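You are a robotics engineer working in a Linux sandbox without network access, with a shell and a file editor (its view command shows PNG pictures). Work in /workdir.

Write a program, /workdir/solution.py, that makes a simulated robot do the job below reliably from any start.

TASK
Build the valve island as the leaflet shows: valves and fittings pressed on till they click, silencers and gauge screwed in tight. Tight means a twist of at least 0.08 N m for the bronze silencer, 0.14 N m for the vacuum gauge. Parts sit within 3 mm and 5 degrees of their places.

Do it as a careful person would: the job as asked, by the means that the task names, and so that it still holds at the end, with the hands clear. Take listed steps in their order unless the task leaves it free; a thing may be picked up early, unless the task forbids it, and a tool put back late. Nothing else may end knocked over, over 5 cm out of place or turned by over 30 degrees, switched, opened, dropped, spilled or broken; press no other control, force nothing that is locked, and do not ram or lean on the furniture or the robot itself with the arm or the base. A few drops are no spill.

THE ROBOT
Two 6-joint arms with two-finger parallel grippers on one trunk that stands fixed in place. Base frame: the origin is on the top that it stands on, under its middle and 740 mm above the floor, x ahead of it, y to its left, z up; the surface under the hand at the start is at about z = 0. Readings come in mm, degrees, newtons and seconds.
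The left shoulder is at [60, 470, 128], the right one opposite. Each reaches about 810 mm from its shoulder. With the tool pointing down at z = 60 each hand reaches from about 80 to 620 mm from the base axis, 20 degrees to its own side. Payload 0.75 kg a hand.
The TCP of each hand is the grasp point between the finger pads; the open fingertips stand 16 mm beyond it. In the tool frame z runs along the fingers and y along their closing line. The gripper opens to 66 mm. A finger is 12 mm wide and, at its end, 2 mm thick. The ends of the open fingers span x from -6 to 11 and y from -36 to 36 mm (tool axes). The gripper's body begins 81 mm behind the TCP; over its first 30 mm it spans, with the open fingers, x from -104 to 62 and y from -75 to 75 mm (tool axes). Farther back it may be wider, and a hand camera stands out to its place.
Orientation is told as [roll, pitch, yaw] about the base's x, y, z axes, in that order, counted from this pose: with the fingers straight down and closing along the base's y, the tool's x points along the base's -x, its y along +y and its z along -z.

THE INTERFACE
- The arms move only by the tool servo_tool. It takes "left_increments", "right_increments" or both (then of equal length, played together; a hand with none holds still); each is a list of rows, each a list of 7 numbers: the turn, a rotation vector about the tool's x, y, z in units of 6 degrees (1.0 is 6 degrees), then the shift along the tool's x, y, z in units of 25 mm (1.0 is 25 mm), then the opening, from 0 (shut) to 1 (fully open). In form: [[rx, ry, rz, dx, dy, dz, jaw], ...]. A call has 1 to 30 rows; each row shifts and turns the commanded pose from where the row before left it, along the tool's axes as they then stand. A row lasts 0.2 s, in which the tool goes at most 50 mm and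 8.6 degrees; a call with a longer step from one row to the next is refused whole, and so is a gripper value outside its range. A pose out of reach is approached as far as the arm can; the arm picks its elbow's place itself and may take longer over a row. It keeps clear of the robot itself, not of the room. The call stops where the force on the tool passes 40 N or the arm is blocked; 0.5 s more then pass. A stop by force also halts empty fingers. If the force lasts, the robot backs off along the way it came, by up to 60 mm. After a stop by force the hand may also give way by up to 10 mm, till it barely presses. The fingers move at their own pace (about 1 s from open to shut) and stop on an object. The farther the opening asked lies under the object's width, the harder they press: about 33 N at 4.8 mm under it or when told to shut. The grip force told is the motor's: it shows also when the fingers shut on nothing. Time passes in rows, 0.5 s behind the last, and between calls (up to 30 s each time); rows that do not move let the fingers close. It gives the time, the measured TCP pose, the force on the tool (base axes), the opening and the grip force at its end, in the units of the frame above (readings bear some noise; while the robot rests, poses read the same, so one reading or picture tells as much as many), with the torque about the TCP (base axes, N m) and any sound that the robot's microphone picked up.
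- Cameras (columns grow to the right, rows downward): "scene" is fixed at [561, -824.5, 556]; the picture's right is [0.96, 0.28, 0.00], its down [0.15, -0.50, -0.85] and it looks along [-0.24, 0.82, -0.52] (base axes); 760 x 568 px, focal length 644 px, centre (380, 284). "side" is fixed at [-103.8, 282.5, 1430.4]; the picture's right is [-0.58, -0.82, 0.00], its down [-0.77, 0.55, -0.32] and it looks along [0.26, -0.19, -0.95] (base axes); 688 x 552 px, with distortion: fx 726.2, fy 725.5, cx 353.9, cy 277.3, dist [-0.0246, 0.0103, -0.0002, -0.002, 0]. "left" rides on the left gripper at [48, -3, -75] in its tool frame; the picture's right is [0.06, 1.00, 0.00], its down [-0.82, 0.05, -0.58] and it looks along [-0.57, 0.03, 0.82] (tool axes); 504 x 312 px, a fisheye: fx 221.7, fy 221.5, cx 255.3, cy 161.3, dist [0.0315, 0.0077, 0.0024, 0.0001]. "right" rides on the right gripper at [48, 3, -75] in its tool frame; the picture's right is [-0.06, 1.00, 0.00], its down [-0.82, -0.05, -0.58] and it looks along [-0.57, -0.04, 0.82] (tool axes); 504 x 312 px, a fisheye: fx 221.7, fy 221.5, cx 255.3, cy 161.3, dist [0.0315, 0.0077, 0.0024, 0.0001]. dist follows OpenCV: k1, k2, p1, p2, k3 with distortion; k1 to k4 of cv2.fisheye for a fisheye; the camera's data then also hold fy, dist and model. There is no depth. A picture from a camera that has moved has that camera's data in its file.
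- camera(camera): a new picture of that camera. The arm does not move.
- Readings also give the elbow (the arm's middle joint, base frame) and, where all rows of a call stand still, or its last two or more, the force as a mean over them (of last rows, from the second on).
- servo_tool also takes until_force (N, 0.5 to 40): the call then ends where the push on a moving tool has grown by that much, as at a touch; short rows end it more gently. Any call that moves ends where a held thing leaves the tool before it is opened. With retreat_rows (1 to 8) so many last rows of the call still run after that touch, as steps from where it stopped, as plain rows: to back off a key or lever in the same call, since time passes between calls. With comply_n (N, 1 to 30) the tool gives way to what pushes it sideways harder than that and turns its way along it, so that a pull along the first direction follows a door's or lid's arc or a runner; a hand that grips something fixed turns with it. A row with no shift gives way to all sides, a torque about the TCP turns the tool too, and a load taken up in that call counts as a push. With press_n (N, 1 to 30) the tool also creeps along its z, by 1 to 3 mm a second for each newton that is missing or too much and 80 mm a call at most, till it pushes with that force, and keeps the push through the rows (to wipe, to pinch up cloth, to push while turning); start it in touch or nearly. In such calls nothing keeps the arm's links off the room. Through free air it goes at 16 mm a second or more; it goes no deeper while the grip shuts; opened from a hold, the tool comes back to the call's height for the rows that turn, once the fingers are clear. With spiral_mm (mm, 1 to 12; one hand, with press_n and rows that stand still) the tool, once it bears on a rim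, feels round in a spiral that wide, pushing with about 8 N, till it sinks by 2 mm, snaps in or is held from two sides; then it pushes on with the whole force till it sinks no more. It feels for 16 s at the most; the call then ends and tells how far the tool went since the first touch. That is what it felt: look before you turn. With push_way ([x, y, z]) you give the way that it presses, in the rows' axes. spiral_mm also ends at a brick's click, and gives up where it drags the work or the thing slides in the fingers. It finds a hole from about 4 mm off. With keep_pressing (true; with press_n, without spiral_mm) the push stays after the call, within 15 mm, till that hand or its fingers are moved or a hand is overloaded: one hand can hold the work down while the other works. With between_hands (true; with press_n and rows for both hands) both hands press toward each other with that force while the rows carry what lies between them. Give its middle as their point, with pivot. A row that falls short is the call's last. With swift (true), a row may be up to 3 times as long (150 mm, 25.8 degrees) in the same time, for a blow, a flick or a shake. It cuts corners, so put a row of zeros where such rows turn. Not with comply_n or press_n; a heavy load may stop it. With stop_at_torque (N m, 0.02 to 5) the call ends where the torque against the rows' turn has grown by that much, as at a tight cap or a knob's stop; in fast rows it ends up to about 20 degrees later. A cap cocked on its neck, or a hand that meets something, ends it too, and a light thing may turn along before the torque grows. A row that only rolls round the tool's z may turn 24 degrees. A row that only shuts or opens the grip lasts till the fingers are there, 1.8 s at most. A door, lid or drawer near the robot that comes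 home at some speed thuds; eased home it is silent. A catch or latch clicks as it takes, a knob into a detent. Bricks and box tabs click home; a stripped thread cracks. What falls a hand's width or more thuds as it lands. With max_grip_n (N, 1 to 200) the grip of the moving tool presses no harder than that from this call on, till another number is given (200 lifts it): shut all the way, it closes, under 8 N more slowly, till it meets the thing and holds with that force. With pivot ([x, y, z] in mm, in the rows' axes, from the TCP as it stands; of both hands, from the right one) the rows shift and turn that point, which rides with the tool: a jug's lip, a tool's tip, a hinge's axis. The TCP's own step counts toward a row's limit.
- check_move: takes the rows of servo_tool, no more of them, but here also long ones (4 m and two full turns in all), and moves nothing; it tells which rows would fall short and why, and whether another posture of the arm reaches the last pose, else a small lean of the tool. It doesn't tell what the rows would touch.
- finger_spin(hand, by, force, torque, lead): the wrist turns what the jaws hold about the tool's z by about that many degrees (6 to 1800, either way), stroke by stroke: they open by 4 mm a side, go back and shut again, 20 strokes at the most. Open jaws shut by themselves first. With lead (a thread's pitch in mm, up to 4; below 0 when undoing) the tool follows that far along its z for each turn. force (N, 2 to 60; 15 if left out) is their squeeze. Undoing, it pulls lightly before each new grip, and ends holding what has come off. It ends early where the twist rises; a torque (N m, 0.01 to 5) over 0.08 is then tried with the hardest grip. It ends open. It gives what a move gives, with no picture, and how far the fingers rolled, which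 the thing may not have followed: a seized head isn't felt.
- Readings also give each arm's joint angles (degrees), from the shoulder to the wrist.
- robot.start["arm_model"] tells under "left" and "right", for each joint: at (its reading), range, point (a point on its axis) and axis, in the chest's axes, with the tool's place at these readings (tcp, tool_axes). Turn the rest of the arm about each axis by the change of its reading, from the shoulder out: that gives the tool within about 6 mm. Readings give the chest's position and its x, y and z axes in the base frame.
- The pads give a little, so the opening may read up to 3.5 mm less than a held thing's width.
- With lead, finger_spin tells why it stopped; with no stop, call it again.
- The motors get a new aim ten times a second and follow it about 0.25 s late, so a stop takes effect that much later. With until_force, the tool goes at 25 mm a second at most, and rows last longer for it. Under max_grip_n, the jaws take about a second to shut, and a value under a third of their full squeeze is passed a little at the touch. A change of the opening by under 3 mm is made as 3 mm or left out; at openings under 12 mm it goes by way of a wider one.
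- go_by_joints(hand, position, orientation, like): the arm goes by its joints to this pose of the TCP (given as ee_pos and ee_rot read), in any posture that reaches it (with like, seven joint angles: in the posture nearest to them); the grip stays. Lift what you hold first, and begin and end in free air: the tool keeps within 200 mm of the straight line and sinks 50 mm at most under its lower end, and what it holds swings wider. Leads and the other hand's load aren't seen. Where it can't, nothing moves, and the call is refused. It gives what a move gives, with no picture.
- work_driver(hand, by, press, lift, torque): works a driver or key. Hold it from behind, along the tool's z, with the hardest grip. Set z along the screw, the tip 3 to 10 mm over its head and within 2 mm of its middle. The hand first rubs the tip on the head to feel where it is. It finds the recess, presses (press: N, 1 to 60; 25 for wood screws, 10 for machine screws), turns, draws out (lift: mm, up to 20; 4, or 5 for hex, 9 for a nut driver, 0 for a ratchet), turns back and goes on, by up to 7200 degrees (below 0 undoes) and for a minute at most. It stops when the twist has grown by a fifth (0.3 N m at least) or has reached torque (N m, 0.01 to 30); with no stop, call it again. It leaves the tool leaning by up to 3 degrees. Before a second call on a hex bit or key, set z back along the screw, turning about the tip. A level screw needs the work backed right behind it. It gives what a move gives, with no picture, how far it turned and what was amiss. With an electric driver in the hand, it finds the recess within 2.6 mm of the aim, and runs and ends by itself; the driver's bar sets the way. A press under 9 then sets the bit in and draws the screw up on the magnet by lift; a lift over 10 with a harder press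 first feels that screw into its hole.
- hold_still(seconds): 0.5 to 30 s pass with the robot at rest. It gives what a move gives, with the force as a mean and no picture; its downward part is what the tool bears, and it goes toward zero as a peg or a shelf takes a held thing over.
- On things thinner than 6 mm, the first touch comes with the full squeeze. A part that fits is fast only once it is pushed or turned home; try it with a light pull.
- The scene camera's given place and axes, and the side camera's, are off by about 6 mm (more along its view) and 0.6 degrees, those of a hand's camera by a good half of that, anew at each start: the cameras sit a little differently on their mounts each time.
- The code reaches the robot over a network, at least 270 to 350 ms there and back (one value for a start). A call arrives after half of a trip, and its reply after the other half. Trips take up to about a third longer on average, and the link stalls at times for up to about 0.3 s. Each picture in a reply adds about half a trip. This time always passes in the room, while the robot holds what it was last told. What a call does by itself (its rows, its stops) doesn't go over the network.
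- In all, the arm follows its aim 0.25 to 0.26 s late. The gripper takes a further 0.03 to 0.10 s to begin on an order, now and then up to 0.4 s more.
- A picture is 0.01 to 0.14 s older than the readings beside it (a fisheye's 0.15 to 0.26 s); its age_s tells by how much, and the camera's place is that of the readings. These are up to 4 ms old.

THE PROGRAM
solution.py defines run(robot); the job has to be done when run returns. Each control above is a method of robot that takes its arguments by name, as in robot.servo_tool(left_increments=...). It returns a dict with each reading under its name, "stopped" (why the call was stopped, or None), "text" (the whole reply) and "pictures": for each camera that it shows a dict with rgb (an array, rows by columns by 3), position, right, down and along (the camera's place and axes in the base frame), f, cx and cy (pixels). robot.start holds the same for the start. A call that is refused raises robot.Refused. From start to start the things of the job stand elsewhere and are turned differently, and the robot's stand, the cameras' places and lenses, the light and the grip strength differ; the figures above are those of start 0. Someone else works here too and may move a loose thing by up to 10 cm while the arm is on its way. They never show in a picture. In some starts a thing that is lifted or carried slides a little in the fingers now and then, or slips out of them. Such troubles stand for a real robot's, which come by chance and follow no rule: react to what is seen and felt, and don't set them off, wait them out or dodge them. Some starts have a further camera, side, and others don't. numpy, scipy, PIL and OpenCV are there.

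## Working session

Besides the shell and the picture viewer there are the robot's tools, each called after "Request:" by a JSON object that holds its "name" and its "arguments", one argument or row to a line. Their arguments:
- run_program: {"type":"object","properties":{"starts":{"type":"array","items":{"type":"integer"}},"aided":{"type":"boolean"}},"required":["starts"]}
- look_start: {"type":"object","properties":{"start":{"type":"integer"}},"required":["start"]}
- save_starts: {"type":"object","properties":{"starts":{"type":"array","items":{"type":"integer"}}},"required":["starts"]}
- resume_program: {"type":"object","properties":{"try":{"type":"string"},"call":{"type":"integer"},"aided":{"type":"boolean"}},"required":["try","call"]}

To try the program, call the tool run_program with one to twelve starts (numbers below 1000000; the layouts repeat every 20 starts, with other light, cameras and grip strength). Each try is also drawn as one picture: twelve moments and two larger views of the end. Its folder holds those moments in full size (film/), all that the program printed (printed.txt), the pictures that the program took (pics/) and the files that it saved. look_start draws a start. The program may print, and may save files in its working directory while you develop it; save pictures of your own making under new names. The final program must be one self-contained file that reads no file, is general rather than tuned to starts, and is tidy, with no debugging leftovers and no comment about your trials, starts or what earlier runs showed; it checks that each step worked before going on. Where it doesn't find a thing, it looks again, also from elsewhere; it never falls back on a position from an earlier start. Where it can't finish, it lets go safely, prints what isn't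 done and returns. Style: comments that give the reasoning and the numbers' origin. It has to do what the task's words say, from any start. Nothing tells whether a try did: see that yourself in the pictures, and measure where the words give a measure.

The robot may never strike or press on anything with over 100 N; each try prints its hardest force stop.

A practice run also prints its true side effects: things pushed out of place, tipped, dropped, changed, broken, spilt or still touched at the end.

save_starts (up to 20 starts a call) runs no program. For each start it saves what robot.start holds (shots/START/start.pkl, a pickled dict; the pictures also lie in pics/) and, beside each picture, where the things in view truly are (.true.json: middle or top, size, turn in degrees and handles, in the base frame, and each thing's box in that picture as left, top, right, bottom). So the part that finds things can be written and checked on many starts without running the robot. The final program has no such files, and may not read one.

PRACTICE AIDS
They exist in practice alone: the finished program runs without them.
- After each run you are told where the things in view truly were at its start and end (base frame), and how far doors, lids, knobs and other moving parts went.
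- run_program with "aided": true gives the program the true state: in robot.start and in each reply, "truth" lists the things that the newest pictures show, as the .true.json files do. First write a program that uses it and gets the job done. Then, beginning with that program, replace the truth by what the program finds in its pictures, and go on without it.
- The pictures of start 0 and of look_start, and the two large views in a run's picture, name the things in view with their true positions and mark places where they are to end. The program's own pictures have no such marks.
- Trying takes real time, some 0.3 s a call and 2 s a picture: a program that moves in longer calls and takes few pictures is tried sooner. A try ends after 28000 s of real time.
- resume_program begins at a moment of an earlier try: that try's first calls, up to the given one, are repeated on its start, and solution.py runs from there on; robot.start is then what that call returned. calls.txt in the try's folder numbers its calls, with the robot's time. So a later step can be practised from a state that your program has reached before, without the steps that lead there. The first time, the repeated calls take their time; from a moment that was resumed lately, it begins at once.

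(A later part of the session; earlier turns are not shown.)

```bash
cd /workdir && cat src/e_room.py src/j_job.py; cat tmp/r6.py; cat tmp/plan.py; cat tmp/sheet3.py; cat tmp/seq.py
```

```text
# ---------------------------------------------------------------- keeping clear

def opening(width, grade):
    """How far to open for a part; the more room there is, the wider."""
    return min(FULL_GAP, width + max(5, 3 * grade))


class Room:
    """All that stands on the bench as a map of heights. What is clear at one height is then clear above it, too."""

    CELL, CORNER, CELLS = 2.0, np.array([-200.0, -1000.0]), (520, 1000)
    # Margins (mm): of the fingers sideways and downward, then of the rest of the hand. The least lets a fingertip
    # graze. Long moves stray by up to a centimetre, and so keep the widest.
    GRADES = ((0, -0.7, 3, 2), (2, 0.4, 4, 3), (4, 0.5, 6, 6), (6, 0.5, 10, 10))
    HOVER, ALONGSIDE, UNDER_WAY = (10, 6, 10, 10), (14, 18, 4, 20), (14, 18, 20, 20)

    def __init__(self, ground, bodies):
        """ground is a height or a map of heights; bodies are the corners of convex things that stand on it."""
        self.heights, self.grown = np.full(self.CELLS, ground, np.float32), {}
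        for corners in bodies:
            cells = (corners[:, :2] - self.CORNER) / self.CELL
            first = np.clip(np.floor(cells.min(0)), 0, np.array(self.CELLS) - 1).astype(int)
            covered = np.zeros(np.clip(np.ceil(cells.max(0)) + 1, 1, self.CELLS).astype(int) - first, np.uint8)
            cv2.fillConvexPoly(covered, cv2.convexHull(np.int32((cells - first)[:, ::-1] * 8)), 1, shift=3)
            i, j = (np.argwhere(covered) + first).T
            roofs = ConvexHull(corners, qhull_options="QJ").equations
            roofs = np.unique(roofs[roofs[:, 2] > 0.3].round(4), axis=0)
            tops = -((np.c_[i, j] * self.CELL + self.CORNER) @ roofs[:, :2].T + roofs[:, 3]) / roofs[:, 2]
            self.heights[i, j] = np.maximum(self.heights[i, j], tops.min(1, initial=corners[:, 2].max()))

    @classmethod
    def places(cls, z=0.0):
        """The middles of all cells."""
        return np.dstack([np.indices(cls.CELLS).transpose(1, 2, 0) * cls.CELL + cls.CORNER, np.full(cls.CELLS, z)])

    def height(self, points, margin=0):
        """The greatest height within margin of each point, or with a negative margin the least."""
        if margin not in self.grown:
            reach = np.arange(-int(abs(margin) / self.CELL), int(abs(margin) / self.CELL) + 1) * self.CELL
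            disc = np.uint8(np.hypot(reach, reach[:, None]) < abs(margin) + 0.9)
            self.grown[margin] = (cv2.erode if margin < 0 else cv2.dilate)(self.heights, disc)
        i, j = (np.clip((points[..., k] - self.CORNER[k]) / self.CELL + 0.5, 0, self.CELLS[k] - 1).astype(int)
                for k in (0, 1))
        return self.grown[margin][i, j]

    def floor(self, points):
        """The height that a part at each point would lie on: narrow things such as sockets don't count."""
        if "floor" not in self.grown:
            self.grown["floor"] = cv2.morphologyEx(self.heights, cv2.MORPH_OPEN, np.ones((13, 13)))
        return self.height(points, "floor")

    def sunk(self, points):
        """How deep a resting body's points seem to lie in what bears it. Measured heights err by up to 3 mm."""
        return float(np.clip((self.height(points, -4) - points[:, 2]).max(), -1.5, 3))

    def headroom(self, tools, points, margin):
        """For each pose, how far points that ride with it stay above all within margin of them."""
        found = []
        for part in np.array_split(np.float32(tools).reshape(-1, 4, 4), np.size(tools) // 4000 + 1):
            placed = np.float32(points) @ part[:, :3, :3].transpose(0, 2, 1) + part[:, None, :3, 3]
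            found.append((placed[..., 2] - self.height(placed, margin)).min(1))
        return np.concatenate(found)

    def spare(self, tools, gap, margins, load=None):
        """For each tool pose, how far the hand (and the points of its load) could sink and still keep the margins."""
        fingers = np.vstack(both_fingers(FINGER_SKIN, gap) + ([] if load is None else [load]))
        return np.minimum(self.headroom(tools, HAND_SKIN, margins[2]) - margins[3],
                          self.headroom(tools, fingers, margins[0]) - margins[1])

    def clear(self, tools, gap, margins, load=None):
        return self.spare(tools, gap, margins, load) > 0

    def knee_is_free(self, arm, q):
        """An upper arm that leans back puts its knee, 300 mm up and 80 mm thick, behind the shoulder."""
        waist, lean = np.radians(np.nan_to_num([SIGN[arm.side] * q[..., 0], q[..., 1]]))
        upper_arm = np.stack([np.sin(lean) * np.cos(waist), np.sin(lean) * np.sin(waist), np.cos(lean)], -1)
        knee = shoulder_of(arm.side) + 300 * upper_arm
        return self.height(knee, 56) < knee[..., 2]

    def allows(self, arm, q):
        return ((q >= JOINT_LOW) & (q <= JOINT_HIGH)).all(-1) & self.knee_is_free(arm, q)

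    def grade(self, tools, width):
        """For each tool pose the best grade of clearance (0 for none) that it keeps while it closes on a width."""
        grades = np.where(self.clear(tools, width, self.GRADES[0]), 0, -1)
        for number, margins in enumerate(self.GRADES):
            left = np.flatnonzero(grades == number)
            grades[left] += self.clear(tools[left], opening(width, number + 1), margins)
        return grades.clip(0)

    def route(self, arm, goal, gaps, load):
        """The joint angles to pass on the way to goal: while rising as far as is needed, crossing, and coming down."""
        def is_clear(start, end, margins, skip=0):
            count = int(np.abs((end - start) * [1, 1, 1, 0.5, 0.5, 0.3]).max() / 1.5) + 2 + skip
            path = np.linspace(start, end, count)[skip:]
            tools = np.array([forward(arm.side, q + arm.offset) for q in path])
            return (self.knee_is_free(arm, path[2:-2]).all()
                    and all(self.clear(tools, gap, margins, load).all() for gap in gaps))

        def lifted(q):
            """The postures straight above q; where the arm can't keep the tool's lean, shoulder or elbow lift it."""
            tool, found = forward(arm.side, q + arm.offset), {0: q}
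            for lift in (20, 40, 70, 110, 160, 230):
                bent = q - [[0, lift / 7, 0, 0, 0, 0], [0, 0, lift / 5, 0, 0, 0]]
                choices = np.vstack([arm.joints_for(shift(z=lift) @ tool), bent.clip(JOINT_LOW, JOINT_HIGH)])
                choices = choices[self.allows(arm, choices) & (np.abs(choices - q).max(1) < 60)]
                found.update({lift: choice for choice in choices[:1]})
            return found

        # Lifting is no help against a wall, so there the way leads round by some posture to the side.
        detours = np.random.default_rng(0).normal([0, -15, 0, 0, 0, 0], [20, 15, 20, 20, 15, 50], (200, 6))
        detours += (arm.q + goal) / 2
        detours = detours[self.allows(arm, detours) & (detours[:, 2] < FOLDED)]
        detours = detours[np.argsort(np.abs(detours - arm.q).sum(1) + np.abs(detours - goal).sum(1))]
        above = lifted(arm.q), lifted(goal)
        for margins in (self.UNDER_WAY, self.ALONGSIDE):
            starts, ends = ({lift: q for lift, q in each.items() if is_clear(q, q, margins)} for each in above)
            lifts = sorted(((a, b) for a in starts for b in ends), key=lambda pair: sum(pair) + 0.1 * max(pair))
            options = [(pair, []) for pair in lifts] + [(pair, [q]) for pair in lifts[:1] for q in detours]
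            for (first, last), by in options:
                way = [starts[first], *by, ends[last]]
                if all(is_clear(a, b, margins) for a, b in zip(way, way[1:])):
                    margins is self.UNDER_WAY and not by or print("      route", margins, first, last, len(by))  #DBG
                    return way[:first > 0], way[1:], [goal] * (last > 0)
        # A hand that is right next to a wall can only be led away from it.
        start, end = (each[max(lift for lift in each if lift <= 110)] for each in above)
        for by in detours:
            if is_clear(start, by, self.ALONGSIDE, 3) and is_clear(end, by, self.ALONGSIDE, 3):
                print("      route escape")  #DBG
                return [start], [by, end], [goal]
        raise Trouble("no free way")

    def travel(self, arm, goal, gap=None, load=None):
        """Takes an arm to goal. The fingers go to a new opening on the way, while the hand is up."""
        if not np.isfinite(goal).all():
            raise Trouble("a place is out of reach")
        changing = gap is not None and abs(gap - arm.gap) > 3
        rise, cross, descend = self.route(arm, goal, [arm.gap, gap] if changing else [arm.gap], load)
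        if changing:
            done = not rise or arm.swing(rise)
            arm.jaw = min(1.0, gap / FULL_GAP)
            done = done and arm.swing(cross, rest=2) and (not descend or arm.swing(descend, rest=1))
        else:
            done = arm.swing(rise + cross + descend, rest=1)
        if not done:
            raise Trouble("the arm was stopped on its way")

    def free_spots(self, wishes):
        """For each wished place the nearest one with 70 mm of bare bench all round."""
        places = self.places()[::5, ::5].reshape(-1, 3)
        places = places[self.height(places, 70) < 1]
        return [places[np.linalg.norm(places[:, :2] - wish, axis=1).argmin()] for wish in wishes]

    def in_sight(self, eyes, targets):
        """For each eye and target, whether nothing that is higher than the target's place stands between them."""
        lines = targets[:, None] + (eyes[:, None] - targets)[:, :, None] * np.linspace(0.08, 1, 16)[:, None]
        tops = self.height(lines, 4)
        return ((lines[..., 2] > tops) | (tops <= self.height(targets, 4)[:, None] + 1)).all(2)

    def showing(self, views, point, count):
        """Up to count of the pictures that show a point and what is round it, from near and from different sides."""
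        eyes = np.array([view.camera[:3, 3] for view in views]).reshape(-1, 3)
        round_it = point + 14 * np.vstack([np.eye(3), -np.eye(3)])
        worth = (np.array([view.is_free(view.project(round_it)).mean() ** 3 for view in views])
                 * self.in_sight(eyes, point[None])[:, 0] / np.linalg.norm(eyes - point, axis=1) ** 2
                 * unit(eyes - point)[:, 2])
        chosen, least = [], 0.08 * worth.max(initial=0)
        while len(chosen) < count and worth.max(initial=0) > least:
            best = worth.argmax()
            chosen.append(views[best])
            worth *= np.minimum(1, 2 * np.linalg.norm(unit(eyes - point) - unit(eyes[best] - point), axis=1))
        return chosen

    def viewpoints(self, arm, targets, count, distances, taken=()):
        """Joint angles from which the hand's camera sees each of the targets from count well spread sides.

        Pictures already taken count too. A target shows best just above the fingertips, some 12 to 22 degrees over
        the picture's middle.
        """
        random, draws = np.random.default_rng(int(arm.reply["clock"])), 600 + 10 * len(targets)
        aims = targets[random.integers(len(targets), size=draws)]
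        turns = (Rotation.from_euler("z", heading((aims - shoulder_of(arm.side)).T)[:, None], degrees=True)
                 * Rotation.from_rotvec(random.normal(0, [16, 22, 0], (draws, 3)), degrees=True)
                 * Rotation.from_euler("z", random.uniform(-130, 130, (draws, 1)), degrees=True))
        tools = np.tile(FINGERS_DOWN, (draws, 1, 1))
        tools[:, :3, :3] = turns.as_matrix() @ FINGERS_DOWN[:3, :3]
        cameras = tools @ arm.mount
        rays = unit(np.c_[random.uniform(-0.35, 0.35, draws), random.uniform(-0.4, -0.2, draws), np.ones(draws)])
        rays = (cameras[:, :3, :3] @ rays[..., None])[..., 0]
        tools[:, :3, 3] = aims - rays * random.uniform(*distances, (draws, 1)) - cameras[:, :3, 3]
        q = arm.joints_for(tools)
        good = self.allows(arm, q) & (q[:, 2] < FOLDED) & (np.abs(q[:, 3]) < 70)
        good[good] = self.clear(tools[good], FULL_GAP, self.UNDER_WAY)
        q = q[good]
        cameras = np.array([view.camera for view in taken] + list(tools[good] @ arm.mount)).reshape(-1, 4, 4)

        sights = targets - cameras[:, None, :3, 3]
        local = unit(sights @ cameras[:, :3, :3])
        # A target counts as shown if it lies above the fingers, well inside the picture, and is seen from above.
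        shown = ((local[..., 1] < -0.08) & (local[..., 1] > -0.55) & (local[..., 2] > 0.68)
                 & (unit(sights)[..., 2] < -0.6) & (np.linalg.norm(sights, axis=2) < 1.3 * distances[1])
                 & self.in_sight(cameras[:, :3, 3], targets))
        sights, novelty, seen = unit(sights), np.full(shown.shape, 0.8), np.zeros(len(targets))
        chosen, at = [], arm.q
        for step in range(len(cameras) * bool(len(q))):
            best = step
            if step >= len(taken):
                gain = (novelty * shown * (seen < count))[len(taken):].sum(1)
                if gain.max() < 0.1 + 0.008 * len(targets):
                    break
                best = (gain / gain.max() - np.abs(q - at).max(1) / 320).argmax()
                at = q[best]
                chosen.append(at)
                best += len(taken)
            seen += shown[best] * (novelty[best] > 0.1)
            novelty = np.where(shown[best], np.minimum(novelty, np.linalg.norm(sights - sights[best], axis=2)), novelty)
        return chosen


# ---------------------------------------------------------------- handling the parts

GRIP_HOLDS = 27     # N. A part slides in the fingers under a harder push; push fits click at about 20.


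class Hands(Lookout):
    """Takes parts up and puts them down. move is the move whose part is in a hand, if any."""

    def __init__(self, robot):
        super().__init__(robot)
        self.move = None

    def spots(self, part):
        """Free places on the bench: one that both arms reach well."""
        return self.room(without=part).free_spots([(240, 0)])

    def holds(self, move):
        """Whether the fingers stand at the part's width. Their pads give by up to 3.5 mm."""
        return -4.5 < move.arm.gap - move.width < 2.5

    def look_in_hand(self, move):
        """Measures how the part sits in the hand, and returns the picture."""
        if not self.holds(move):
            raise Trouble("a %s has slipped out of the fingers" % move.part.kind.name)
        view = move.arm.look()
        held, merit = track(move.part.kind, move.held, view)
        print("    in hand", round(merit, 2), apply(held, move.part.kind.middle) - apply(move.held, move.part.kind.middle), "tilt %.1f" % np.degrees(np.arccos(min(1, held[:3, 2] @ move.held[:3, 2]))), move.arm.gap)  #DBG
        if merit < 0.35:
            raise Trouble("a %s is not made out in the hand" % move.part.kind.name)
        move.held = held
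        return view

    def withdraw(self, arm, load=None, room=None):
        """Takes a hand straight up till it is free, or as far as the arm can."""
        tool = arm.tool
        heights = hover_height(room or self.room(), tool, arm.gap, load) * [0.3, 0.5, 0.75, 1]
        way = raised(np.tile(tool, (4, 1, 1)), heights, way_out(tool))
        for goal in way[np.isfinite(arm.joints_for(way)).all(1)][-1:]:
            arm.glide(goal, rest=1)

    def pick(self, move):
        part, arm, kind, room = move.part, move.arm, move.part.kind, self.room()
        tool = part.pose @ inverse(move.held)
        way = way_out(tool)
        self.take_turn(arm, room)
        room.travel(arm, arm.joints_for(raised(tool, hover_height(room, tool, move.gap)[0] + 5, way)), move.gap)

        # Someone may have moved the part meanwhile.
        view, about, blockers = arm.look(), shift(*kind.middle), self.blockers(part.middle, part)
        pose, merit = refine(kind, part.pose, [view], (1, 1, 1, 2, 2, 2), about, blockers)
        print("    hover", round(merit, 2), round(kind.apart(pose, part.pose), 1))  #DBG
        if merit < 0.3 or kind.apart(pose, part.pose) > 4:
            raise Trouble("a %s is not where it was" % kind.name)
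        part.pose = fit_edges(part.views + 2 * [view], kind.shape, pose, (1, 1, 1, 2, 2, 2), (3, 2), about, blockers)[0]
        tool, part.views = part.pose @ inverse(move.held), []

        arm.failures.append(tool)       # till the part is seen in the hand
        arm.funnel(raised(tool, max(4, -room.spare(tool, move.gap, (6, 1, 6, 3))[0]), way), -way)
        if arm.descend(raised(tool, 0.3, way), way) > 3.2:
            raise Trouble("the fingers met something beside a %s" % kind.name)
        arm.set_gap(0, rows=3, max_grip_n=kind.squeeze)
        print("    shut", arm.gap, move.width, apply(arm.tool, FINGERTIP) - apply(tool, FINGERTIP))  #DBG
        if not self.holds(move):
            arm.set_gap(max(move.gap, arm.gap + 4), rows=2)
            raise Trouble("the fingers missed a %s" % kind.name)
        # The fingers centre the part between them; any other miss of the hand stays.
        self.move, move.held = move, shift(*(inverse(arm.tool) @ tool)[:3, 3] * [1, 0, 1]) @ move.held
        self.withdraw(arm, move.load, self.room(without=part))
        self.look_in_hand(move)
        arm.failures.pop()

    def carry(self, move, least):
        """Carries the held part to hover at least so high over its goal."""
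        room, tool = self.room(without=move.part), move.goal @ inverse(move.held)
        height = hover_height(room, tool, move.width, move.load, least)[0]
        room.travel(move.arm, move.arm.joints_for(raised(tool, height)), load=move.load)

    def let_go(self, move):
        move.part.pose = move.arm.tool @ move.held
        move.arm.set_gap(move.gap, rows=2)
        self.move = None
        self.withdraw(move.arm)

    def set_down(self, move, goals=()):
        """Lays the held part on the bench: at one of the goals, or else in any way that the grip allows."""
        arm, part, room = move.arm, move.part, self.room(without=move.part)
        move.to_seat, spots = False, self.spots(part)
        if not (len(goals) and move.aim(goals, room)) and not move.aim(resting_poses(part.kind, spots), room):
            move.goal = shift(*spots[0] - apply(arm.tool, FINGERTIP) + [0, 0, 20]) @ arm.tool @ move.held
        self.carry(move, 20)
        try:
            self.look_in_hand(move)
            doubt = 0
        except Trouble:
            doubt = 20      # mm by which the part may hang higher or lower; the hand feels its way down through that
        tool = aligned(part.kind, arm.tool, move.held, move.goal)
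        part_down = -apply(tool, move.load)[:, 2].min()
        fingers_down = 1.5 - apply(tool, np.vstack(both_fingers(FINGER[0], move.gap)))[:, 2].min()
        arm.glide(raised(tool, max(part_down, fingers_down) + 7 + doubt))
        arm.descend(raised(tool, max(part_down - doubt, fingers_down) - 0.5), step=5.0)
        print("    set", apply(arm.tool, move.load)[:, 2].min(), arm.force)  #DBG
        self.let_go(move)

    def insert(self, move):
        """Leads the held part onto its pegs or into its port, and pushes a push fit home. Tells whether it clicked.

        Pictures place it to about a millimetre, which is more than its play. So if it stays on the rim, the robot
        feels for the hole; if that fails too, the part is lifted and measured again.
        """
        arm, kind = move.arm, move.part.kind
        seat, inside = inverse(self.block) @ move.goal, kind.travel - 2.7

        def miss():
            return apply(arm.tool, tip) - apply(tool, tip)

        for attempt in range(4):
            move.goal = self.block @ seat
            self.carry(move, kind.travel + 18)
            view = self.look_in_hand(move)
            goal = self.local_block([view], move.goal[:3, 3], [(kind.shape, view.tool @ move.held)]) @ seat
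            tool = aligned(kind, arm.tool, move.held, goal)
            if not self.room(without=move.part).clear(raised(tool, kind.drop), move.width, Room.GRADES[0])[0]:
                raise Trouble("the fingers have no room at the seat of a %s" % kind.name)
            tip = apply(move.held, [0, 0, -kind.travel * kind.is_round])        # the part's end that goes first
            for _ in range(2):
                if np.linalg.norm(arm.funnel(raised(tool, kind.travel + 2), -UP, tip)[:2]) < 1:
                    break
            arm.heard.clear()
            arm.descend(raised(tool, kind.drop), UP, tip)
            # A valve's pegs resist from their very tips, so only a push tells whether they have found their holes.
            if kind is VALVES:
                self.push(arm, tool, GRIP_HOLDS, inside)
            if miss()[2] > inside and kind is not SEALS:
                arm.relax()
                arm.seek(3 + attempt % 2)
                print("    after seek", miss(), arm.force)  #DBG
                tool = shift(*miss()[:2]) @ tool
                if kind is VALVES:
                    self.push(arm, tool, GRIP_HOLDS, inside)
            if kind is FITTINGS and miss()[2] < inside:
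                self.push(arm, shift(*miss()[:2]) @ tool, GRIP_HOLDS)
            entered = miss()[2] < inside
            arm.relax()
            if "snap" in arm.heard or entered and kind is SEALS:
                return "snap" in arm.heard
            if entered:
                # The hand may have sunk only because the part gave way in the fingers. A screwed part is not pushed
                # hard enough to slide; it would have to swivel, by 25 degrees or more. A push fit that is on its way in
                # (a valve with both holes, 16 mm from its middle) may be wedged, and is better pressed on than pulled.
                self.look_in_hand(move)
                off = inverse(goal) @ arm.tool @ move.held
                print("    no click", to_vector(off))  #DBG
                lean = angle_between(off[:3, 2], UP)
                if lean < 18 if kind.twist else off[2, 3] + 16 * np.sin(np.radians(lean)) < kind.travel - 1.5:
                    return False
            arm.glide(raised(arm.tool, 18 + max(kind.travel - miss()[2], 0)))
        raise Trouble("a %s does not go in" % kind.name)

    def push(self, arm, tool, most, rim=np.inf):
        """Pushes down toward a tool pose, harder and harder, till there is a click or the push reads most newtons.

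        If a good push leaves the tool more than rim mm high, the part is taken to stand on something.
        """
        for force in (10, 15, *range(19, most + 10, 3)):
            if "snap" in arm.heard or not arm.bear(tool, force):
                break
            print("    push", force, (arm.tool - tool)[:3, 3], arm.force, arm.heard)  #DBG
            if arm.force[2] > most or force > 21 and arm.tool[2, 3] - tool[2, 3] > rim:
                break


def aligned(kind, tool, held, goal):
    """The tool pose nearest to tool that brings a part, held at this pose in the tool's frame, to goal."""
    if kind.is_round:
        pose = tool @ held
        turn = Rotation.align_vectors([goal[:3, 2]], [pose[:3, 2]])[0].as_matrix()
        goal = make_pose(turn @ pose[:3, :3], goal[:3, 3])
    return goal @ inverse(held)
import sys; sys.path.insert(0,'tmp')
from plan import *
j=job_of(21)
# seals seated; a fitting lies across valve seat 0, a silencer over fitting port 0
for i,p in enumerate([p for p in j.parts if p.kind is SEALS]): p.seat=i; p.pose=j.block@SEALS.seats[i]
j.examine=lambda part: setattr(part,'views',[1])
m=j.choose(VALVES,0); print('plain', m.part.kind.name, m.to_seat, round(m.cost,1))
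f=next(p for p in j.parts if p.kind is FITTINGS); f.pose=j.block@VALVES.seats[0]@shift(-4,0,8)@rot_y(90)
m=j.choose(VALVES,0); print('fitting on seat', m.part.kind.name, m.to_seat, round(m.cost,1), m.goal[:3,3])
m=j.choose(VALVES,1); print('other seat', m.part.kind.name, m.to_seat, round(m.cost,1))
f.pose=j.block@FITTINGS.seats[0]@shift(3,0,8)@rot_y(90)
m=j.choose(FITTINGS,0); print('own port', m.part is f, m.to_seat, round(m.cost,1))
import sys; sys.path.insert(0,'dev')
from off import *
import base64, zlib, lib
exec(open('dev/states.py').read()); S=pickle.loads(zlib.decompress(base64.b64decode(STATES)))
K={k.name:k for k in KINDS}
class A(FakeArm):
    joints_for=Arm.joints_for
def job_of(n):
    st=S[n]; j=Job.__new__(Job); j.__dict__.update(st['job']); j.move=None
    j.arms=[]
    for side,s in zip(('left','right'),st['arms']):
        a=A(side,s['mount'],s['offset'],s['mount']); a.failures=[]; a.q=a.joints_for(shift(280,-SIGN[side]*440,230)@FINGERS_DOWN); a.gap=66; j.arms.append(a)
    j.parts=[Part(K[n],p) for n,p,*_ in st['parts']]
    return j
def sim(n):
    j=job_of(n); out=[]; t=time.time()
    for kind in KINDS:
        for number in range(len(kind.seats)):
            for hop in range(4):
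                loose=[p for p in j.parts if p.kind is kind and p.seat is None]
                moves=[m for m in (plan_move(j.arms,p,j.block@kind.seats[number],j.room(without=p),j.spots(p)) for p in loose) if m]
                if not moves: out.append('\n   NONE %s %s\n'%(kind.name,[p.middle for p in loose])); loose and j.parts.remove(loose[0]); break
                m=min(moves,key=lambda m:m.cost); a,b=m.part.pose@inverse(m.held),m.goal@inverse(m.held)
                room=j.room(); arm=m.arm
                try:
                    q=arm.joints_for(raised(a,hover_height(room,a,m.gap)[0]+5,way_out(a))); room.route(arm,q,[66,m.gap],None); arm.q=q
                    room=j.room(without=m.part); q=arm.joints_for(raised(b,hover_height(room,b,m.width,m.load,kind.travel+18 if m.to_seat else 20)[0])); room.route(arm,q,[m.width],m.load); arm.q=q
                except Trouble as e: out.append('<%s>'%e)
                if kind is not SEALS or not m.to_seat or m.cost>12: out.append('%s%d%s%s %.0f(%d/%d)'%(kind.name.split()[-1][0],number,arm.side[0].upper(),'' if m.to_seat else '*',m.cost,*np.degrees(np.arccos(np.clip([-a[2,2],-b[2,2]],-1,1))).round()))
                m.part.pose=m.goal
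                if m.to_seat: m.part.seat=number; break
    print(n,'%.0fs'%(time.time()-t),' '.join(out),flush=True)
if __name__=='__main__':
    for n in map(int,sys.argv[1:]): sim(n)
import sys,glob,re,os
from PIL import Image,ImageDraw
# usage: run call-numbers...   (camera calls nearest at or after each)
run=sys.argv[1]
calls=[l.split() for l in open('runs/%s/calls.txt'%run)]
cams=[(int(c[0]),float(c[1])) for c in calls if c[3]=='camera']
pics=sorted((f for f in glob.glob('runs/%s/pics/*.png'%run) if not os.path.basename(f).startswith('000')),key=lambda f:int(os.path.basename(f).split('_')[0]))
sel=[]
for a in sys.argv[2:]:
    if '-' in a:
        lo,hi=map(int,a.split('-')); sel+=[(c,p) for c,p in zip(cams,pics) if lo<=c[0]<=hi]
    else: sel.append(next((c,p) for c,p in zip(cams,pics) if c[0]>=int(a)))
n=len(sel); cols=3 if n<=9 else 4 if n<=16 else 5; w=1512//cols; h=w*312//504
S=Image.new('RGB',(cols*w,-(-n//cols)*h))
for i,(c,p) in enumerate(sel):
    im=Image.open(p).convert('RGB').resize((w,h),Image.LANCZOS); ImageDraw.Draw(im).text((2,2),'%d %.0fs %s'%(*c,os.path.basename(p)[:-4]),fill='yellow')
    S.paste(im,(i%cols*w,i//cols*h))
S.save('tmp/sheet.png'); print(n)
import sys
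calls=[l.split() for l in open('/workdir/runs/%s/calls.txt'%sys.argv[1])]
seq=''.join({'camera':'C','servo_tool':'.','go_by_joints':'j'}.get(c[3],'?') for c in calls)
for i in range(int(sys.argv[2]),min(len(seq),int(sys.argv[3])),100): print('%5d %6s'%(i+1,calls[i][1]),seq[i:i+100])
```

```bash
cd /workdir && cat src/c_model.py | sed -n 60,194p; cat src/a_head.py; ls runs/032_start109; ls tmp | head -100
```

```text
    def __init__(self, solids, spacing=1.5):
        self.solids = solids
        samples = [s.edge_samples(max(spacing, np.ptp(s.outline, axis=0).max() / 50)) for s in solids]
        self.owner = np.concatenate([np.full(len(rows), i) for i, rows in enumerate(samples)])
        rows = np.vstack(samples)
        self.points, self.tangents, self.face_a, self.face_b = (rows[:, i:i + 3] for i in (0, 3, 6, 9))
        self.flat = np.array([s.flat for s in solids])[self.owner]
        self.speckled = np.array([s.colour == "bronze" for s in solids])[self.owner]
        self.crease = rows[:, 12] > 0

    def inside(self, points, margin):
        """For each solid, which points lie within margin of it."""
        return np.array([(points @ s.normals.T - s.depths).max(1) < margin for s in self.solids])

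    def patches(self, count):
        """About count like patches of the surface: their middles, normals, colours and area."""
        random, found = np.random.default_rng(0), []
        bodies = [s for s in self.solids if not s.flat]
        for solid in bodies:
            hull = ConvexHull(solid.corners)
            corners = solid.corners[hull.simplices]
            areas = np.linalg.norm(np.cross(corners[:, 1] - corners[:, 0], corners[:, 2] - corners[:, 0]), axis=1)
            pick = random.choice(len(areas), int(hull.area), p=areas / areas.sum())     # one to a square millimetre
            points = (random.dirichlet([1, 1, 1], len(pick))[..., None] * corners[pick]).sum(1)
            normals, colours = hull.equations[pick, :3], np.full(len(pick), solid.colour, object)
            for other, covered in zip(self.solids, self.inside(points + 0.1 * normals, 0.0) | self.inside(points, 0.02)
                                      & np.array([[s.flat] for s in self.solids])):
                colours[covered] = other.colour if other.flat else None
            found += [row for row in zip(points, normals, colours) if row[2]]
        points, normals, colours = (np.array(column) for column in zip(*found))
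        chosen, apart = [], np.full(len(points), np.inf)
        while len(chosen) < count:
            chosen.append(apart.argmax())
            apart = np.minimum(apart, np.linalg.norm(points + 2 * normals - (points + 2 * normals)[chosen[-1]], axis=1))
        nearest = np.linalg.norm((points + 2 * normals)[:, None] - (points + 2 * normals)[chosen], axis=2).argmin(1)
        return points[chosen], normals[chosen], colours[chosen], np.bincount(nearest, minlength=count)

    def hides(self, points, eye, owner=None):
        """Which points lie behind one of the solids (other than their own) as seen from eye."""
        hidden = np.zeros(len(points), bool)
        for i, solid in enumerate(self.solids):
            if not solid.flat:
                rate = (eye - points) @ solid.normals.T + 1e-9
                cross = (solid.depths - 0.15 - points @ solid.normals.T) / rate
                entry, leaving = np.where(rate < 0, cross, 0).max(1), np.where(rate > 0, cross, 1).min(1)
                inside = entry.clip(0) < leaving.clip(None, 1)
                hidden |= inside if owner is None else inside & (owner != i)
        return hidden

    def seen_from(self, eye):
        """The indices of the edge points that show from eye."""
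        a, b = (((eye - self.points) * face).sum(1) > 0 for face in (self.face_a, self.face_b))
        end_on = np.abs((unit(eye - self.points) * self.tangents).sum(1)) > 0.96
        shown = np.flatnonzero(np.where(self.flat, b, (a != b) | (a & b & self.crease)) & ~end_on)
        return shown[~self.hides(self.points[shown], eye, self.owner[shown])]


# The manifold block, measured in pictures from all sides. Its x runs along it toward the robot's right, its y away
# from the robot, and z = 0 is the bench.
BLOCK_TOP = 35.0
STATIONS = (-66.0, -22.0, 22.0, 66.0)
FITTING_ROW, THICK_ROW, THIN_ROW = -36.0, 2.0, 34.0
SILENCER_PORTS, GAUGE_PORT = ((-122.0, 28.0), (-122.0, -28.0)), (122.0, 0.0)
BLOCK = Shape([box(-159.4, 159.4, -64.7, 64.7, 2.8, 7.3, "plate"), box(-145, 145, -55, 55, 7.3, BLOCK_TOP, "metal")]
              + [rod(4.15, BLOCK_TOP, 48.8, "brass", x, THICK_ROW, 14) for x in STATIONS]
              + [rod(2.8, BLOCK_TOP, 48.8, "brass", x, THIN_ROW, 12) for x in STATIONS]
              + [mark(4.3, BLOCK_TOP, x, FITTING_ROW) for x in STATIONS]
              + [mark(5.1, BLOCK_TOP, x, y) for x, y in (*SILENCER_PORTS, GAUGE_PORT)], 2.0)

# The parts, measured in close views. Each has z up as it is fitted, and its origin in the face that it is seated on.
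SEAL = Shape([rounded_plate(12, 28, 4.4, 3.7, "seal")] + [mark(5.15, z, 0, y) for y in (-16, 16) for z in (0, 3.7)])
VALVE = Shape([box(-10.8, 10.8, -27.9, 27.9, 0, 30, "white"), box(-10.5, 10.5, 2.8, 27.6, 30, 53.5, "black"),
               rod(3.4, 30, 32.3, "blue", 0, -16, 10), mark(5.8, 0, 0, -16), mark(3.8, 0, 0, 16)])
FITTING = Shape([rod(3.75, -9.3, 0, "brass"), rod(7.9, 0, 17, "metal"), rod(7, 17, 20.8, "blue"), mark(3, 20.8)], 1.2)
SILENCER = Shape([rod(4.4, -8, 0, "brass"), rod(11.6, 0, 8, "brass", sides=6), rod(9.6, 8, 37.8, "bronze")])
GAUGE = Shape([rod(4.3, -7.8, 0, "brass"), rod(8.05, 0, 13.8, "brass", sides=6), rod(20.7, 13.8, 34, "black", sides=36),
               mark(18.8, 34, colour="white")])


def tray(radius, bore, places):
    """A kit's tray with its row of sockets, in a frame that is turned like the block's."""
    sockets = [solid for x in places for solid in (rod(radius, 8, 21.5, "tray", x, -50), mark(bore, 21.5, x, -50))]
    return Shape([box(-119.5, 119.5, -129.5, 129.5, 0, 8, "tray")] + sockets, 3.0)


# What else stands on the bench, in a row with the block: the shape that shows, what stands on that (the bars under
# the seals, the cloth, the hoses), and about how far to the block's left it is to be sought.
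FURNITURE = {
    "tote": (Shape([rounded_plate(105, 149.5, 8, 90, "tote")], 4.0), [box(-85, 85, -130, 130, 0, 115, "tote")], -580),
    "right tray": (tray(9.3, 5.6, (-75, -10, 70)), [], -315),
    "left tray": (tray(8, 4.6, (-84, -28, 28, 84)),
                  [box(x - 5, x + 5, 35, 85, 8, 16, "tray") for x in (-84, -28, 28, 84)], 315),
    "hose tray": (Shape([box(-108, 108, -154.5, 154.5, 0, 7, "tray")], 4.0),
                  [box(-100, 100, -140, 145, 0, 22, "tray")], 580),
}

# The leaflet's board, with its origin in the middle of its lower edge. It leans back to 60 degrees.
LEAFLET = Shape([box(-211.5, 211.5, 0, 302, 0.01, 0.02, "white")], 6.0)
LEAFLET_LEAN = shift(z=4) @ rot_z(-90) @ rot_x(60)


def slabs(*sections):
    """The corners of a body that is given by rectangles (z, x0, x1, y0, y1)."""
    return np.array([(x, y, z) for z, x0, x1, y0, y1 in sections for x in (x0, x1) for y in (y0, y1)], float)


def skin(corners, spacing):
    """Points about spacing apart all over the convex hull of some corners."""
    points = [corners]
    for a, b, c in corners[ConvexHull(corners).simplices]:
        n = int(2 * max(np.linalg.norm(b - a), np.linalg.norm(c - a), np.linalg.norm(c - b)) / spacing) + 1
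        i, j = np.tril_indices(n + 1)
        points.append(a + np.outer(n - i, b - a) / n + np.outer(j, c - a) / n)
    points = np.vstack(points)
    return np.vstack([corners, points[np.unique(np.round(points / spacing), axis=0, return_index=True)[1]]])


# The gripper in the tool's frame, measured with the hand cameras. A finger's y counts from half the opening; the
# fingers are wedges that meet at their tips.
FINGER = [slabs((15.5, -1.7, 8.6, 0, 2), (-20, -15, 15.5, 3.7, 19), (-37, -21.5, 18.5, 5.4, 26)),
          slabs((-37, -21.5, 19, 5.4, 26), (-43, -23.5, 25.5, 6, 28.5), (-50, -25, 27, 6.7, 28.5),
                (-58, -25, 23, 7.5, 29)),
          slabs((-57, -25, 19, 7.5, 29), (-80, -25, 19, 7.5, 40))]
FINGER_EDGES = (((7.0, 0.08, 15.2), (-0.2, 0.08, 15.4), 8), ((-2.6, 0.33, 13.0), (-24.1, 6.3, -45.5), 24),
                ((8.5, 2.95, 13.1), (15.15, 17.75, -20.5), 20))       # from, to, number of points
HAND = [slabs((-78, -33, 27, -73, 73), (-105, -33, 27, -73, 73)),                                   # rail
        slabs((-68, 52, 54, -12, 12), (-80, 27, 63, -12, 12), (-93, 27, 50, -12, 12)),              # camera
        slabs((-94, -105, -103, -22, 22), (-116, -115, -35, -22, 22), (-136, -80, -35, -22, 22)),   # bracket
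        slabs((-100, -42, 20, -25, 25), (-140, -42, 42, -42, 42), (-228, -36, 36, -36, 36))]        # wrist
FINGER_SKIN = np.vstack([skin(corners, spacing) for corners, spacing in zip(FINGER, (4, 6, 8))])
HAND_SKIN = np.vstack([skin(corners, spacing) for corners, spacing in zip(HAND, (10, 8, 10, 18))])


def both_fingers(points, gap):
    return [(points + [0, gap / 2, 0]) * [1, side, 1] for side in (-1, 1)]
"""Builds the valve island with two arms: seals, valves, fittings, silencers and gauge, in the leaflet's order.

The arms' readings are off by more than the parts' play, so the arms are first calibrated on pictures of the manifold
block. All things are then found by fitting their shapes to the hand cameras' pictures. A part is measured where it
lies, again in the hand and once more on its seat; one that lies badly is first put down on the bench and gripped anew.
Push fits are pressed till they click, and threads are turned till the wrist reads well over the twist that is asked.
After any trouble the hands are emptied, the place is looked at anew and the step is planned afresh.
"""
import re
from collections import namedtuple
from functools import lru_cache

import cv2
import numpy as np
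from scipy.ndimage import maximum_filter
from scipy.optimize import least_squares
from scipy.spatial import ConvexHull
from scipy.spatial.transform import Rotation

cv2.setNumThreads(1)


class Trouble(Exception):
    """A step did not work out; the caller looks again and plans anew."""


# A fit or a plan that breaks down on odd data is met like any other trouble.
SETBACKS = (Trouble, ArithmeticError, LookupError, RuntimeError, ValueError, cv2.error)


# ---------------------------------------------------------------- poses (4 x 4, mm and degrees)

def shift(x=0.0, y=0.0, z=0.0):
    pose = np.eye(4)
    pose[:3, 3] = x, y, z
    return pose


def _turn(i, j, degrees):
    c, s = np.cos(np.radians(degrees)), np.sin(np.radians(degrees))
    pose = np.eye(4)
    pose[i, i], pose[i, j], pose[j, i], pose[j, j] = c, -s, s, c
    return pose


def rot_x(degrees):
    return _turn(1, 2, degrees)


def rot_y(degrees):
    return _turn(2, 0, degrees)


def rot_z(degrees):
    return _turn(0, 1, degrees)


def make_pose(axes, place):
    pose = np.eye(4)
    pose[:3, :3], pose[:3, 3] = axes, place
    return pose


def inverse(pose):
    return make_pose(pose[:3, :3].T, -pose[:3, :3].T @ pose[:3, 3])


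def apply(pose, points):
    return np.asarray(points, float) @ pose[:3, :3].T + pose[:3, 3]


def from_vector(six):
    """Pose from a shift and a rotation vector."""
    return make_pose(Rotation.from_rotvec(six[3:], degrees=True).as_matrix(), six[:3])


def to_vector(pose):
    return np.r_[pose[:3, 3], Rotation.from_matrix(pose[:3, :3]).as_rotvec(degrees=True)]


def turned(pose, degrees):
    """The pose turned on the spot, about the vertical."""
    return make_pose(rot_z(degrees)[:3, :3] @ pose[:3, :3], pose[:3, 3])


def raised(poses, heights, way=(0, 0, 1)):
    poses = np.array(poses)
    poses[..., :3, 3] += np.asarray(heights, float)[..., None] * way
    return poses


def between(a, b, share):
    return a @ from_vector(to_vector(inverse(a) @ b) * share)


def heading(vector):
    return np.degrees(np.arctan2(vector[1], vector[0]))


def unit(vector):
    return vector / (np.linalg.norm(vector, axis=-1, keepdims=True) + 1e-12)


def angle_between(a, b):
    return np.degrees(np.arccos(np.clip((unit(a) * unit(b)).sum(-1), -1, 1)))


UP = np.array([0.0, 0.0, 1.0])
FINGERS_DOWN = rot_y(180)       # the tool's pose that the readings' angles are counted from
calls.txt
film
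film.png
pics
printed.txt
solution.py
004_start0.pkl
004_start0.png
004_start4.pkl
004_start4.png
G.npy
a.png
a1.py
a2.py
a3.png
a3.py
a4.py
a5.png
a5.py
alltruth.py
astcmp.py
b.png
b1.png
b1.py
b2.py
b3.py
bear.npy
bear.png
bear2.npy
bias.py
body.py
c.png
c1.py
c2.py
calib.pkl
check.py
col0.pkl
col12.pkl
col4.pkl
col9.pkl
e_a.py
e_b.py
e_c.py
e_d.py
e_e.py
e_f.py
e_g.py
e_h.py
e_i.py
e_j.py
ed.py
f1.py
f2.py
f3.py
furn.pkl
g1.py
g2.py
g_fitting.png
g_gauge.png
g_seal.png
g_silencer.png
g_valve.png
hit.py
ins.py
k.py
m1.py
manviews.pkl
none.py
o0.txt
o1.py
o1.txt
o2.py
p0.txt
p1.py
p1.txt
p2.py
p3.py
parts0.pkl
parts1.pkl
pl1.py
plan.py
plot.py
poses.pkl
poses2.pkl
q1.py
q10.py
q11.py
q12.py
q13.py
q14.py
q15.py
q2.py
q3.py
q4.py
q5.py
q6.py
q7.py
q8.py
q9.py
r1.py
r2.py
r3.py
r4.py
r5.py
r6.py
recal.py
```

```bash
cd /workdir && python tmp/seq.py 032_start109 600 1200; python tmp/sheet3.py 032_start109 900-1010; cat dev/e30.py dev/e31.py dev/cap.py dev/mkresume.py; cat dev/off.py
```

```text
  601 1088.1 .C.Cj.....j.................C...j.................C.C.C.C.C...C.C.C.C.C.C.C.C.C.C.C..Cj..........C.C
  701 1265.6 ......C.C.C...Cj..........C.Cj.....j.................C...C.C.C...Cj..........C.C......C.C.C...Cj....
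  801 1439.5 ......C.Cj...................C...C.C.C...Cj..........C.C......C.C.C...Cj.........C.Cj.....j.........
  901 1609.3 .j........C....C.C.C...C.C.C.C.C.C.C.C.C.C.C...C.C.C.C.C.C.C.C.C.C.C.C...C.C.C.C.C.C.C.C.C.C.C.C...C
 1001 1787.9 .C.C.C.C.C.C.C.C.C.C.C.C...C.C.C.C.C.C.C.C.C.C.C.C...C.C.C.C.C.C.C.C.C.C.C.C...C.C.C.C.C.C.C.C.C.C.C
 1101 1975.3 .C...C.C.C.C.C.C.C.C.C.C.C.C.C...C.C.C.C.C.C.C.C.C.C.C...C.C.C.C.C.C.C.C.C.C.C.C.C...
45
Job.assemble = lambda self: None
Job.finish = lambda self: None
HELD = True
def build(self):
    restore(self, pickle.loads(zlib.decompress(base64.b64decode(RESUME))))
    truth = self.arms[0].robot.camera(camera='scene')['truth']
    for a in self.arms:
        a.command, a.way, a.jaw = a.q - a.trail(a.q, np.zeros(6)), np.zeros(6), 0.0 if a.gap < 50 else 1.0
    near = lambda p: any(t['name'] == p.kind.name and np.linalg.norm(np.subtract(t['centre'], p.middle)) < 15 for t in truth)
    print('dropped', [(p.kind.name, p.middle) for p in self.parts if not near(p)])
    self.parts = [p for p in self.parts if near(p) and p.kind is not SEALS]
    for kind, n in ((SEALS, 4), (VALVES, 1)):
        for i in range(n):
            p = Part(kind, self.block @ kind.seats[i]); p.seat, p.fast, p.checked = i, True, True; self.parts.append(p)
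    seat, arm = self.block @ VALVES.seats[1], self.arms[1]
    self.focus = seat[:3, 3]
    if HELD:
        low = [g for g in VALVES.grips if abs(apply(g, FINGERTIP)[2] - 7) < 4]
        g = max(low, key=lambda g: ((seat @ g)[:3, :3] * arm.tool[:3, :3]).sum())
        p = Part(VALVES, shift(300, -300) @ np.eye(4)); self.parts.append(p)
        self.move = Move(p, arm, 56, 66, inverse(g), seat, True, 0)
        print('held off seat', to_vector(inverse(seat) @ arm.tool @ inverse(g)), 'gap', arm.gap, 'headroom', self.room(without=p).headroom(arm.tool, self.move.load, 0))
    self.recover()
    print([(p.kind.name, p.middle, p.seat) for p in self.parts if p.kind is VALVES])
    self.is_done = lambda kind, number, old=self.is_done: KINDS.index(kind) > 1 or number > 2 or old(kind, number)
    self.assemble()
Job.build = build
CAP[0]=1500
# usage: mkresume.py RUN CALL -> dev/resume.py (state noted at that call)
import sys; sys.path.insert(0,'/workdir/dev')
from off import *
import base64, zlib
L=load(sys.argv[1]); e=[e for e in L if e['kind']=='state' and e['call']==int(sys.argv[2])][-1]
open('/workdir/dev/resume.py','w').write('RESUME = %r\n'%base64.b64encode(zlib.compress(pickle.dumps(e['state']))).decode())
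# offline helpers: rebuild Views from logs
import sys; sys.path.insert(0,'/workdir/dev')
import pickle, numpy as np, cv2, time, glob, json
from lib import *
from mont import mont
np.set_printoptions(suppress=True, linewidth=170, precision=2)
class FakeArm:
    def __init__(s, side, told, offset=None, mount=None):
        s.side, s.told_mount = side, told
        s.offset = np.zeros(6) if offset is None else offset
        s.mount = s.finger_mount = told if mount is None else mount
    @property
    def tool(s): return forward(s.side, s.q + s.offset)
def folder(run): return (glob.glob(f'/workdir/runs/{run}') + glob.glob(f'/workdir/runs/{run}*'))[0]
def load(run):
    d = folder(run); L = pickle.load(open(d + '/log.pkl', 'rb'))
    files = sorted((f for f in glob.glob(d + '/pics/*.png') if not f.split('/')[-1].startswith('000_')), key=lambda f: int(f.split('/')[-1].split('_')[0]))
    cams = [e for e in L if e['kind'] in ('cam', 'skip')]
    for e, f in zip(cams, files[len(files) - len(cams):]): e['file'] = f
    return L
def view_of(e, arm=None):
    a = arm or FakeArm(e['h'], e['told'], e['offset'], e['mount'])
    a.q, a.gap = e['q'], e['gap']
    pic = e['pic'] if 'rgb' in e['pic'] else dict(e['pic'], rgb=cv2.imread(e['file'])[:, :, ::-1].copy())
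    v = View(pic, a); v.entry = e
    return v
def bright(rgb, gamma=0.7):
    return (np.clip(rgb[:, :, ::-1] / 255.0 * 1.1, 0, 1) ** gamma * 255).astype(np.uint8)
def draw(v, items, scale=3, box=None, gamma=0.7, dots=True):
    im = cv2.resize(bright(v.rgb, gamma), None, fx=scale, fy=scale, interpolation=cv2.INTER_CUBIC)
    allp = []
    for k, (shape, pose) in enumerate(items):
        _, px, _ = v.outline(shape, pose)
        allp.append(px)
        if dots:
            for p in px: cv2.circle(im, tuple(np.int32(((p + 0.5) * scale - 0.5) * 16)), 12, [(0, 255, 0), (0, 0, 255), (255, 0, 255)][k % 3], -1, cv2.LINE_AA, 4)
    if box:
        c = v.project(items[0][1][:3, 3]) if not len(allp[0]) else (allp[0].min(0) + allp[0].max(0)) / 2
        im = cv2.getRectSubPix(im, (int(box * scale),) * 2, tuple(float(round(x)) for x in c * scale))
    return im
def session(run):
    """Views of a start-up run with the final calibration."""
    L = load(run); cal = [e for e in L if e['kind'] == 'cal'][0]; arms = {}; V = []
    n = L.index(cal)
    for i, e in enumerate(L):
        if e['kind'] == 'cam':
            h = e['h']
            if h not in arms: arms[h] = FakeArm(h, e['told'], *cal['arms'][h][:2])
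            v = view_of(e, arms[h]); v.stage = 'cal' if i < n else 'survey'; V.append(v)
    for h, a in arms.items(): a.grey = tray_grey([v for v in V if v.arm is a])
    truth = {}
    for v in V:
        for t in v.entry['truth'] or []:
            if not any(t['name'] == n and np.linalg.norm(np.subtract(t['centre'], c)) < 12 for n, c in truth): truth[t['name'], tuple(t['centre'])] = t
    return V, cal['block'], arms, list(truth.values())
def calls_of(run, late=True):
    """Calls with 'cmd' = the command after the call (run 017 logged the one before)."""
    C = [e for e in load(run) if e['kind'] == 'call']
    for h in ('left', 'right'):
        D = [e for e in C if e['h'] == h]
        for e, n in zip(D, D[1:] + [D[-1]]): e['cmd'] = n['command'] if late else e['command']
    return C
```

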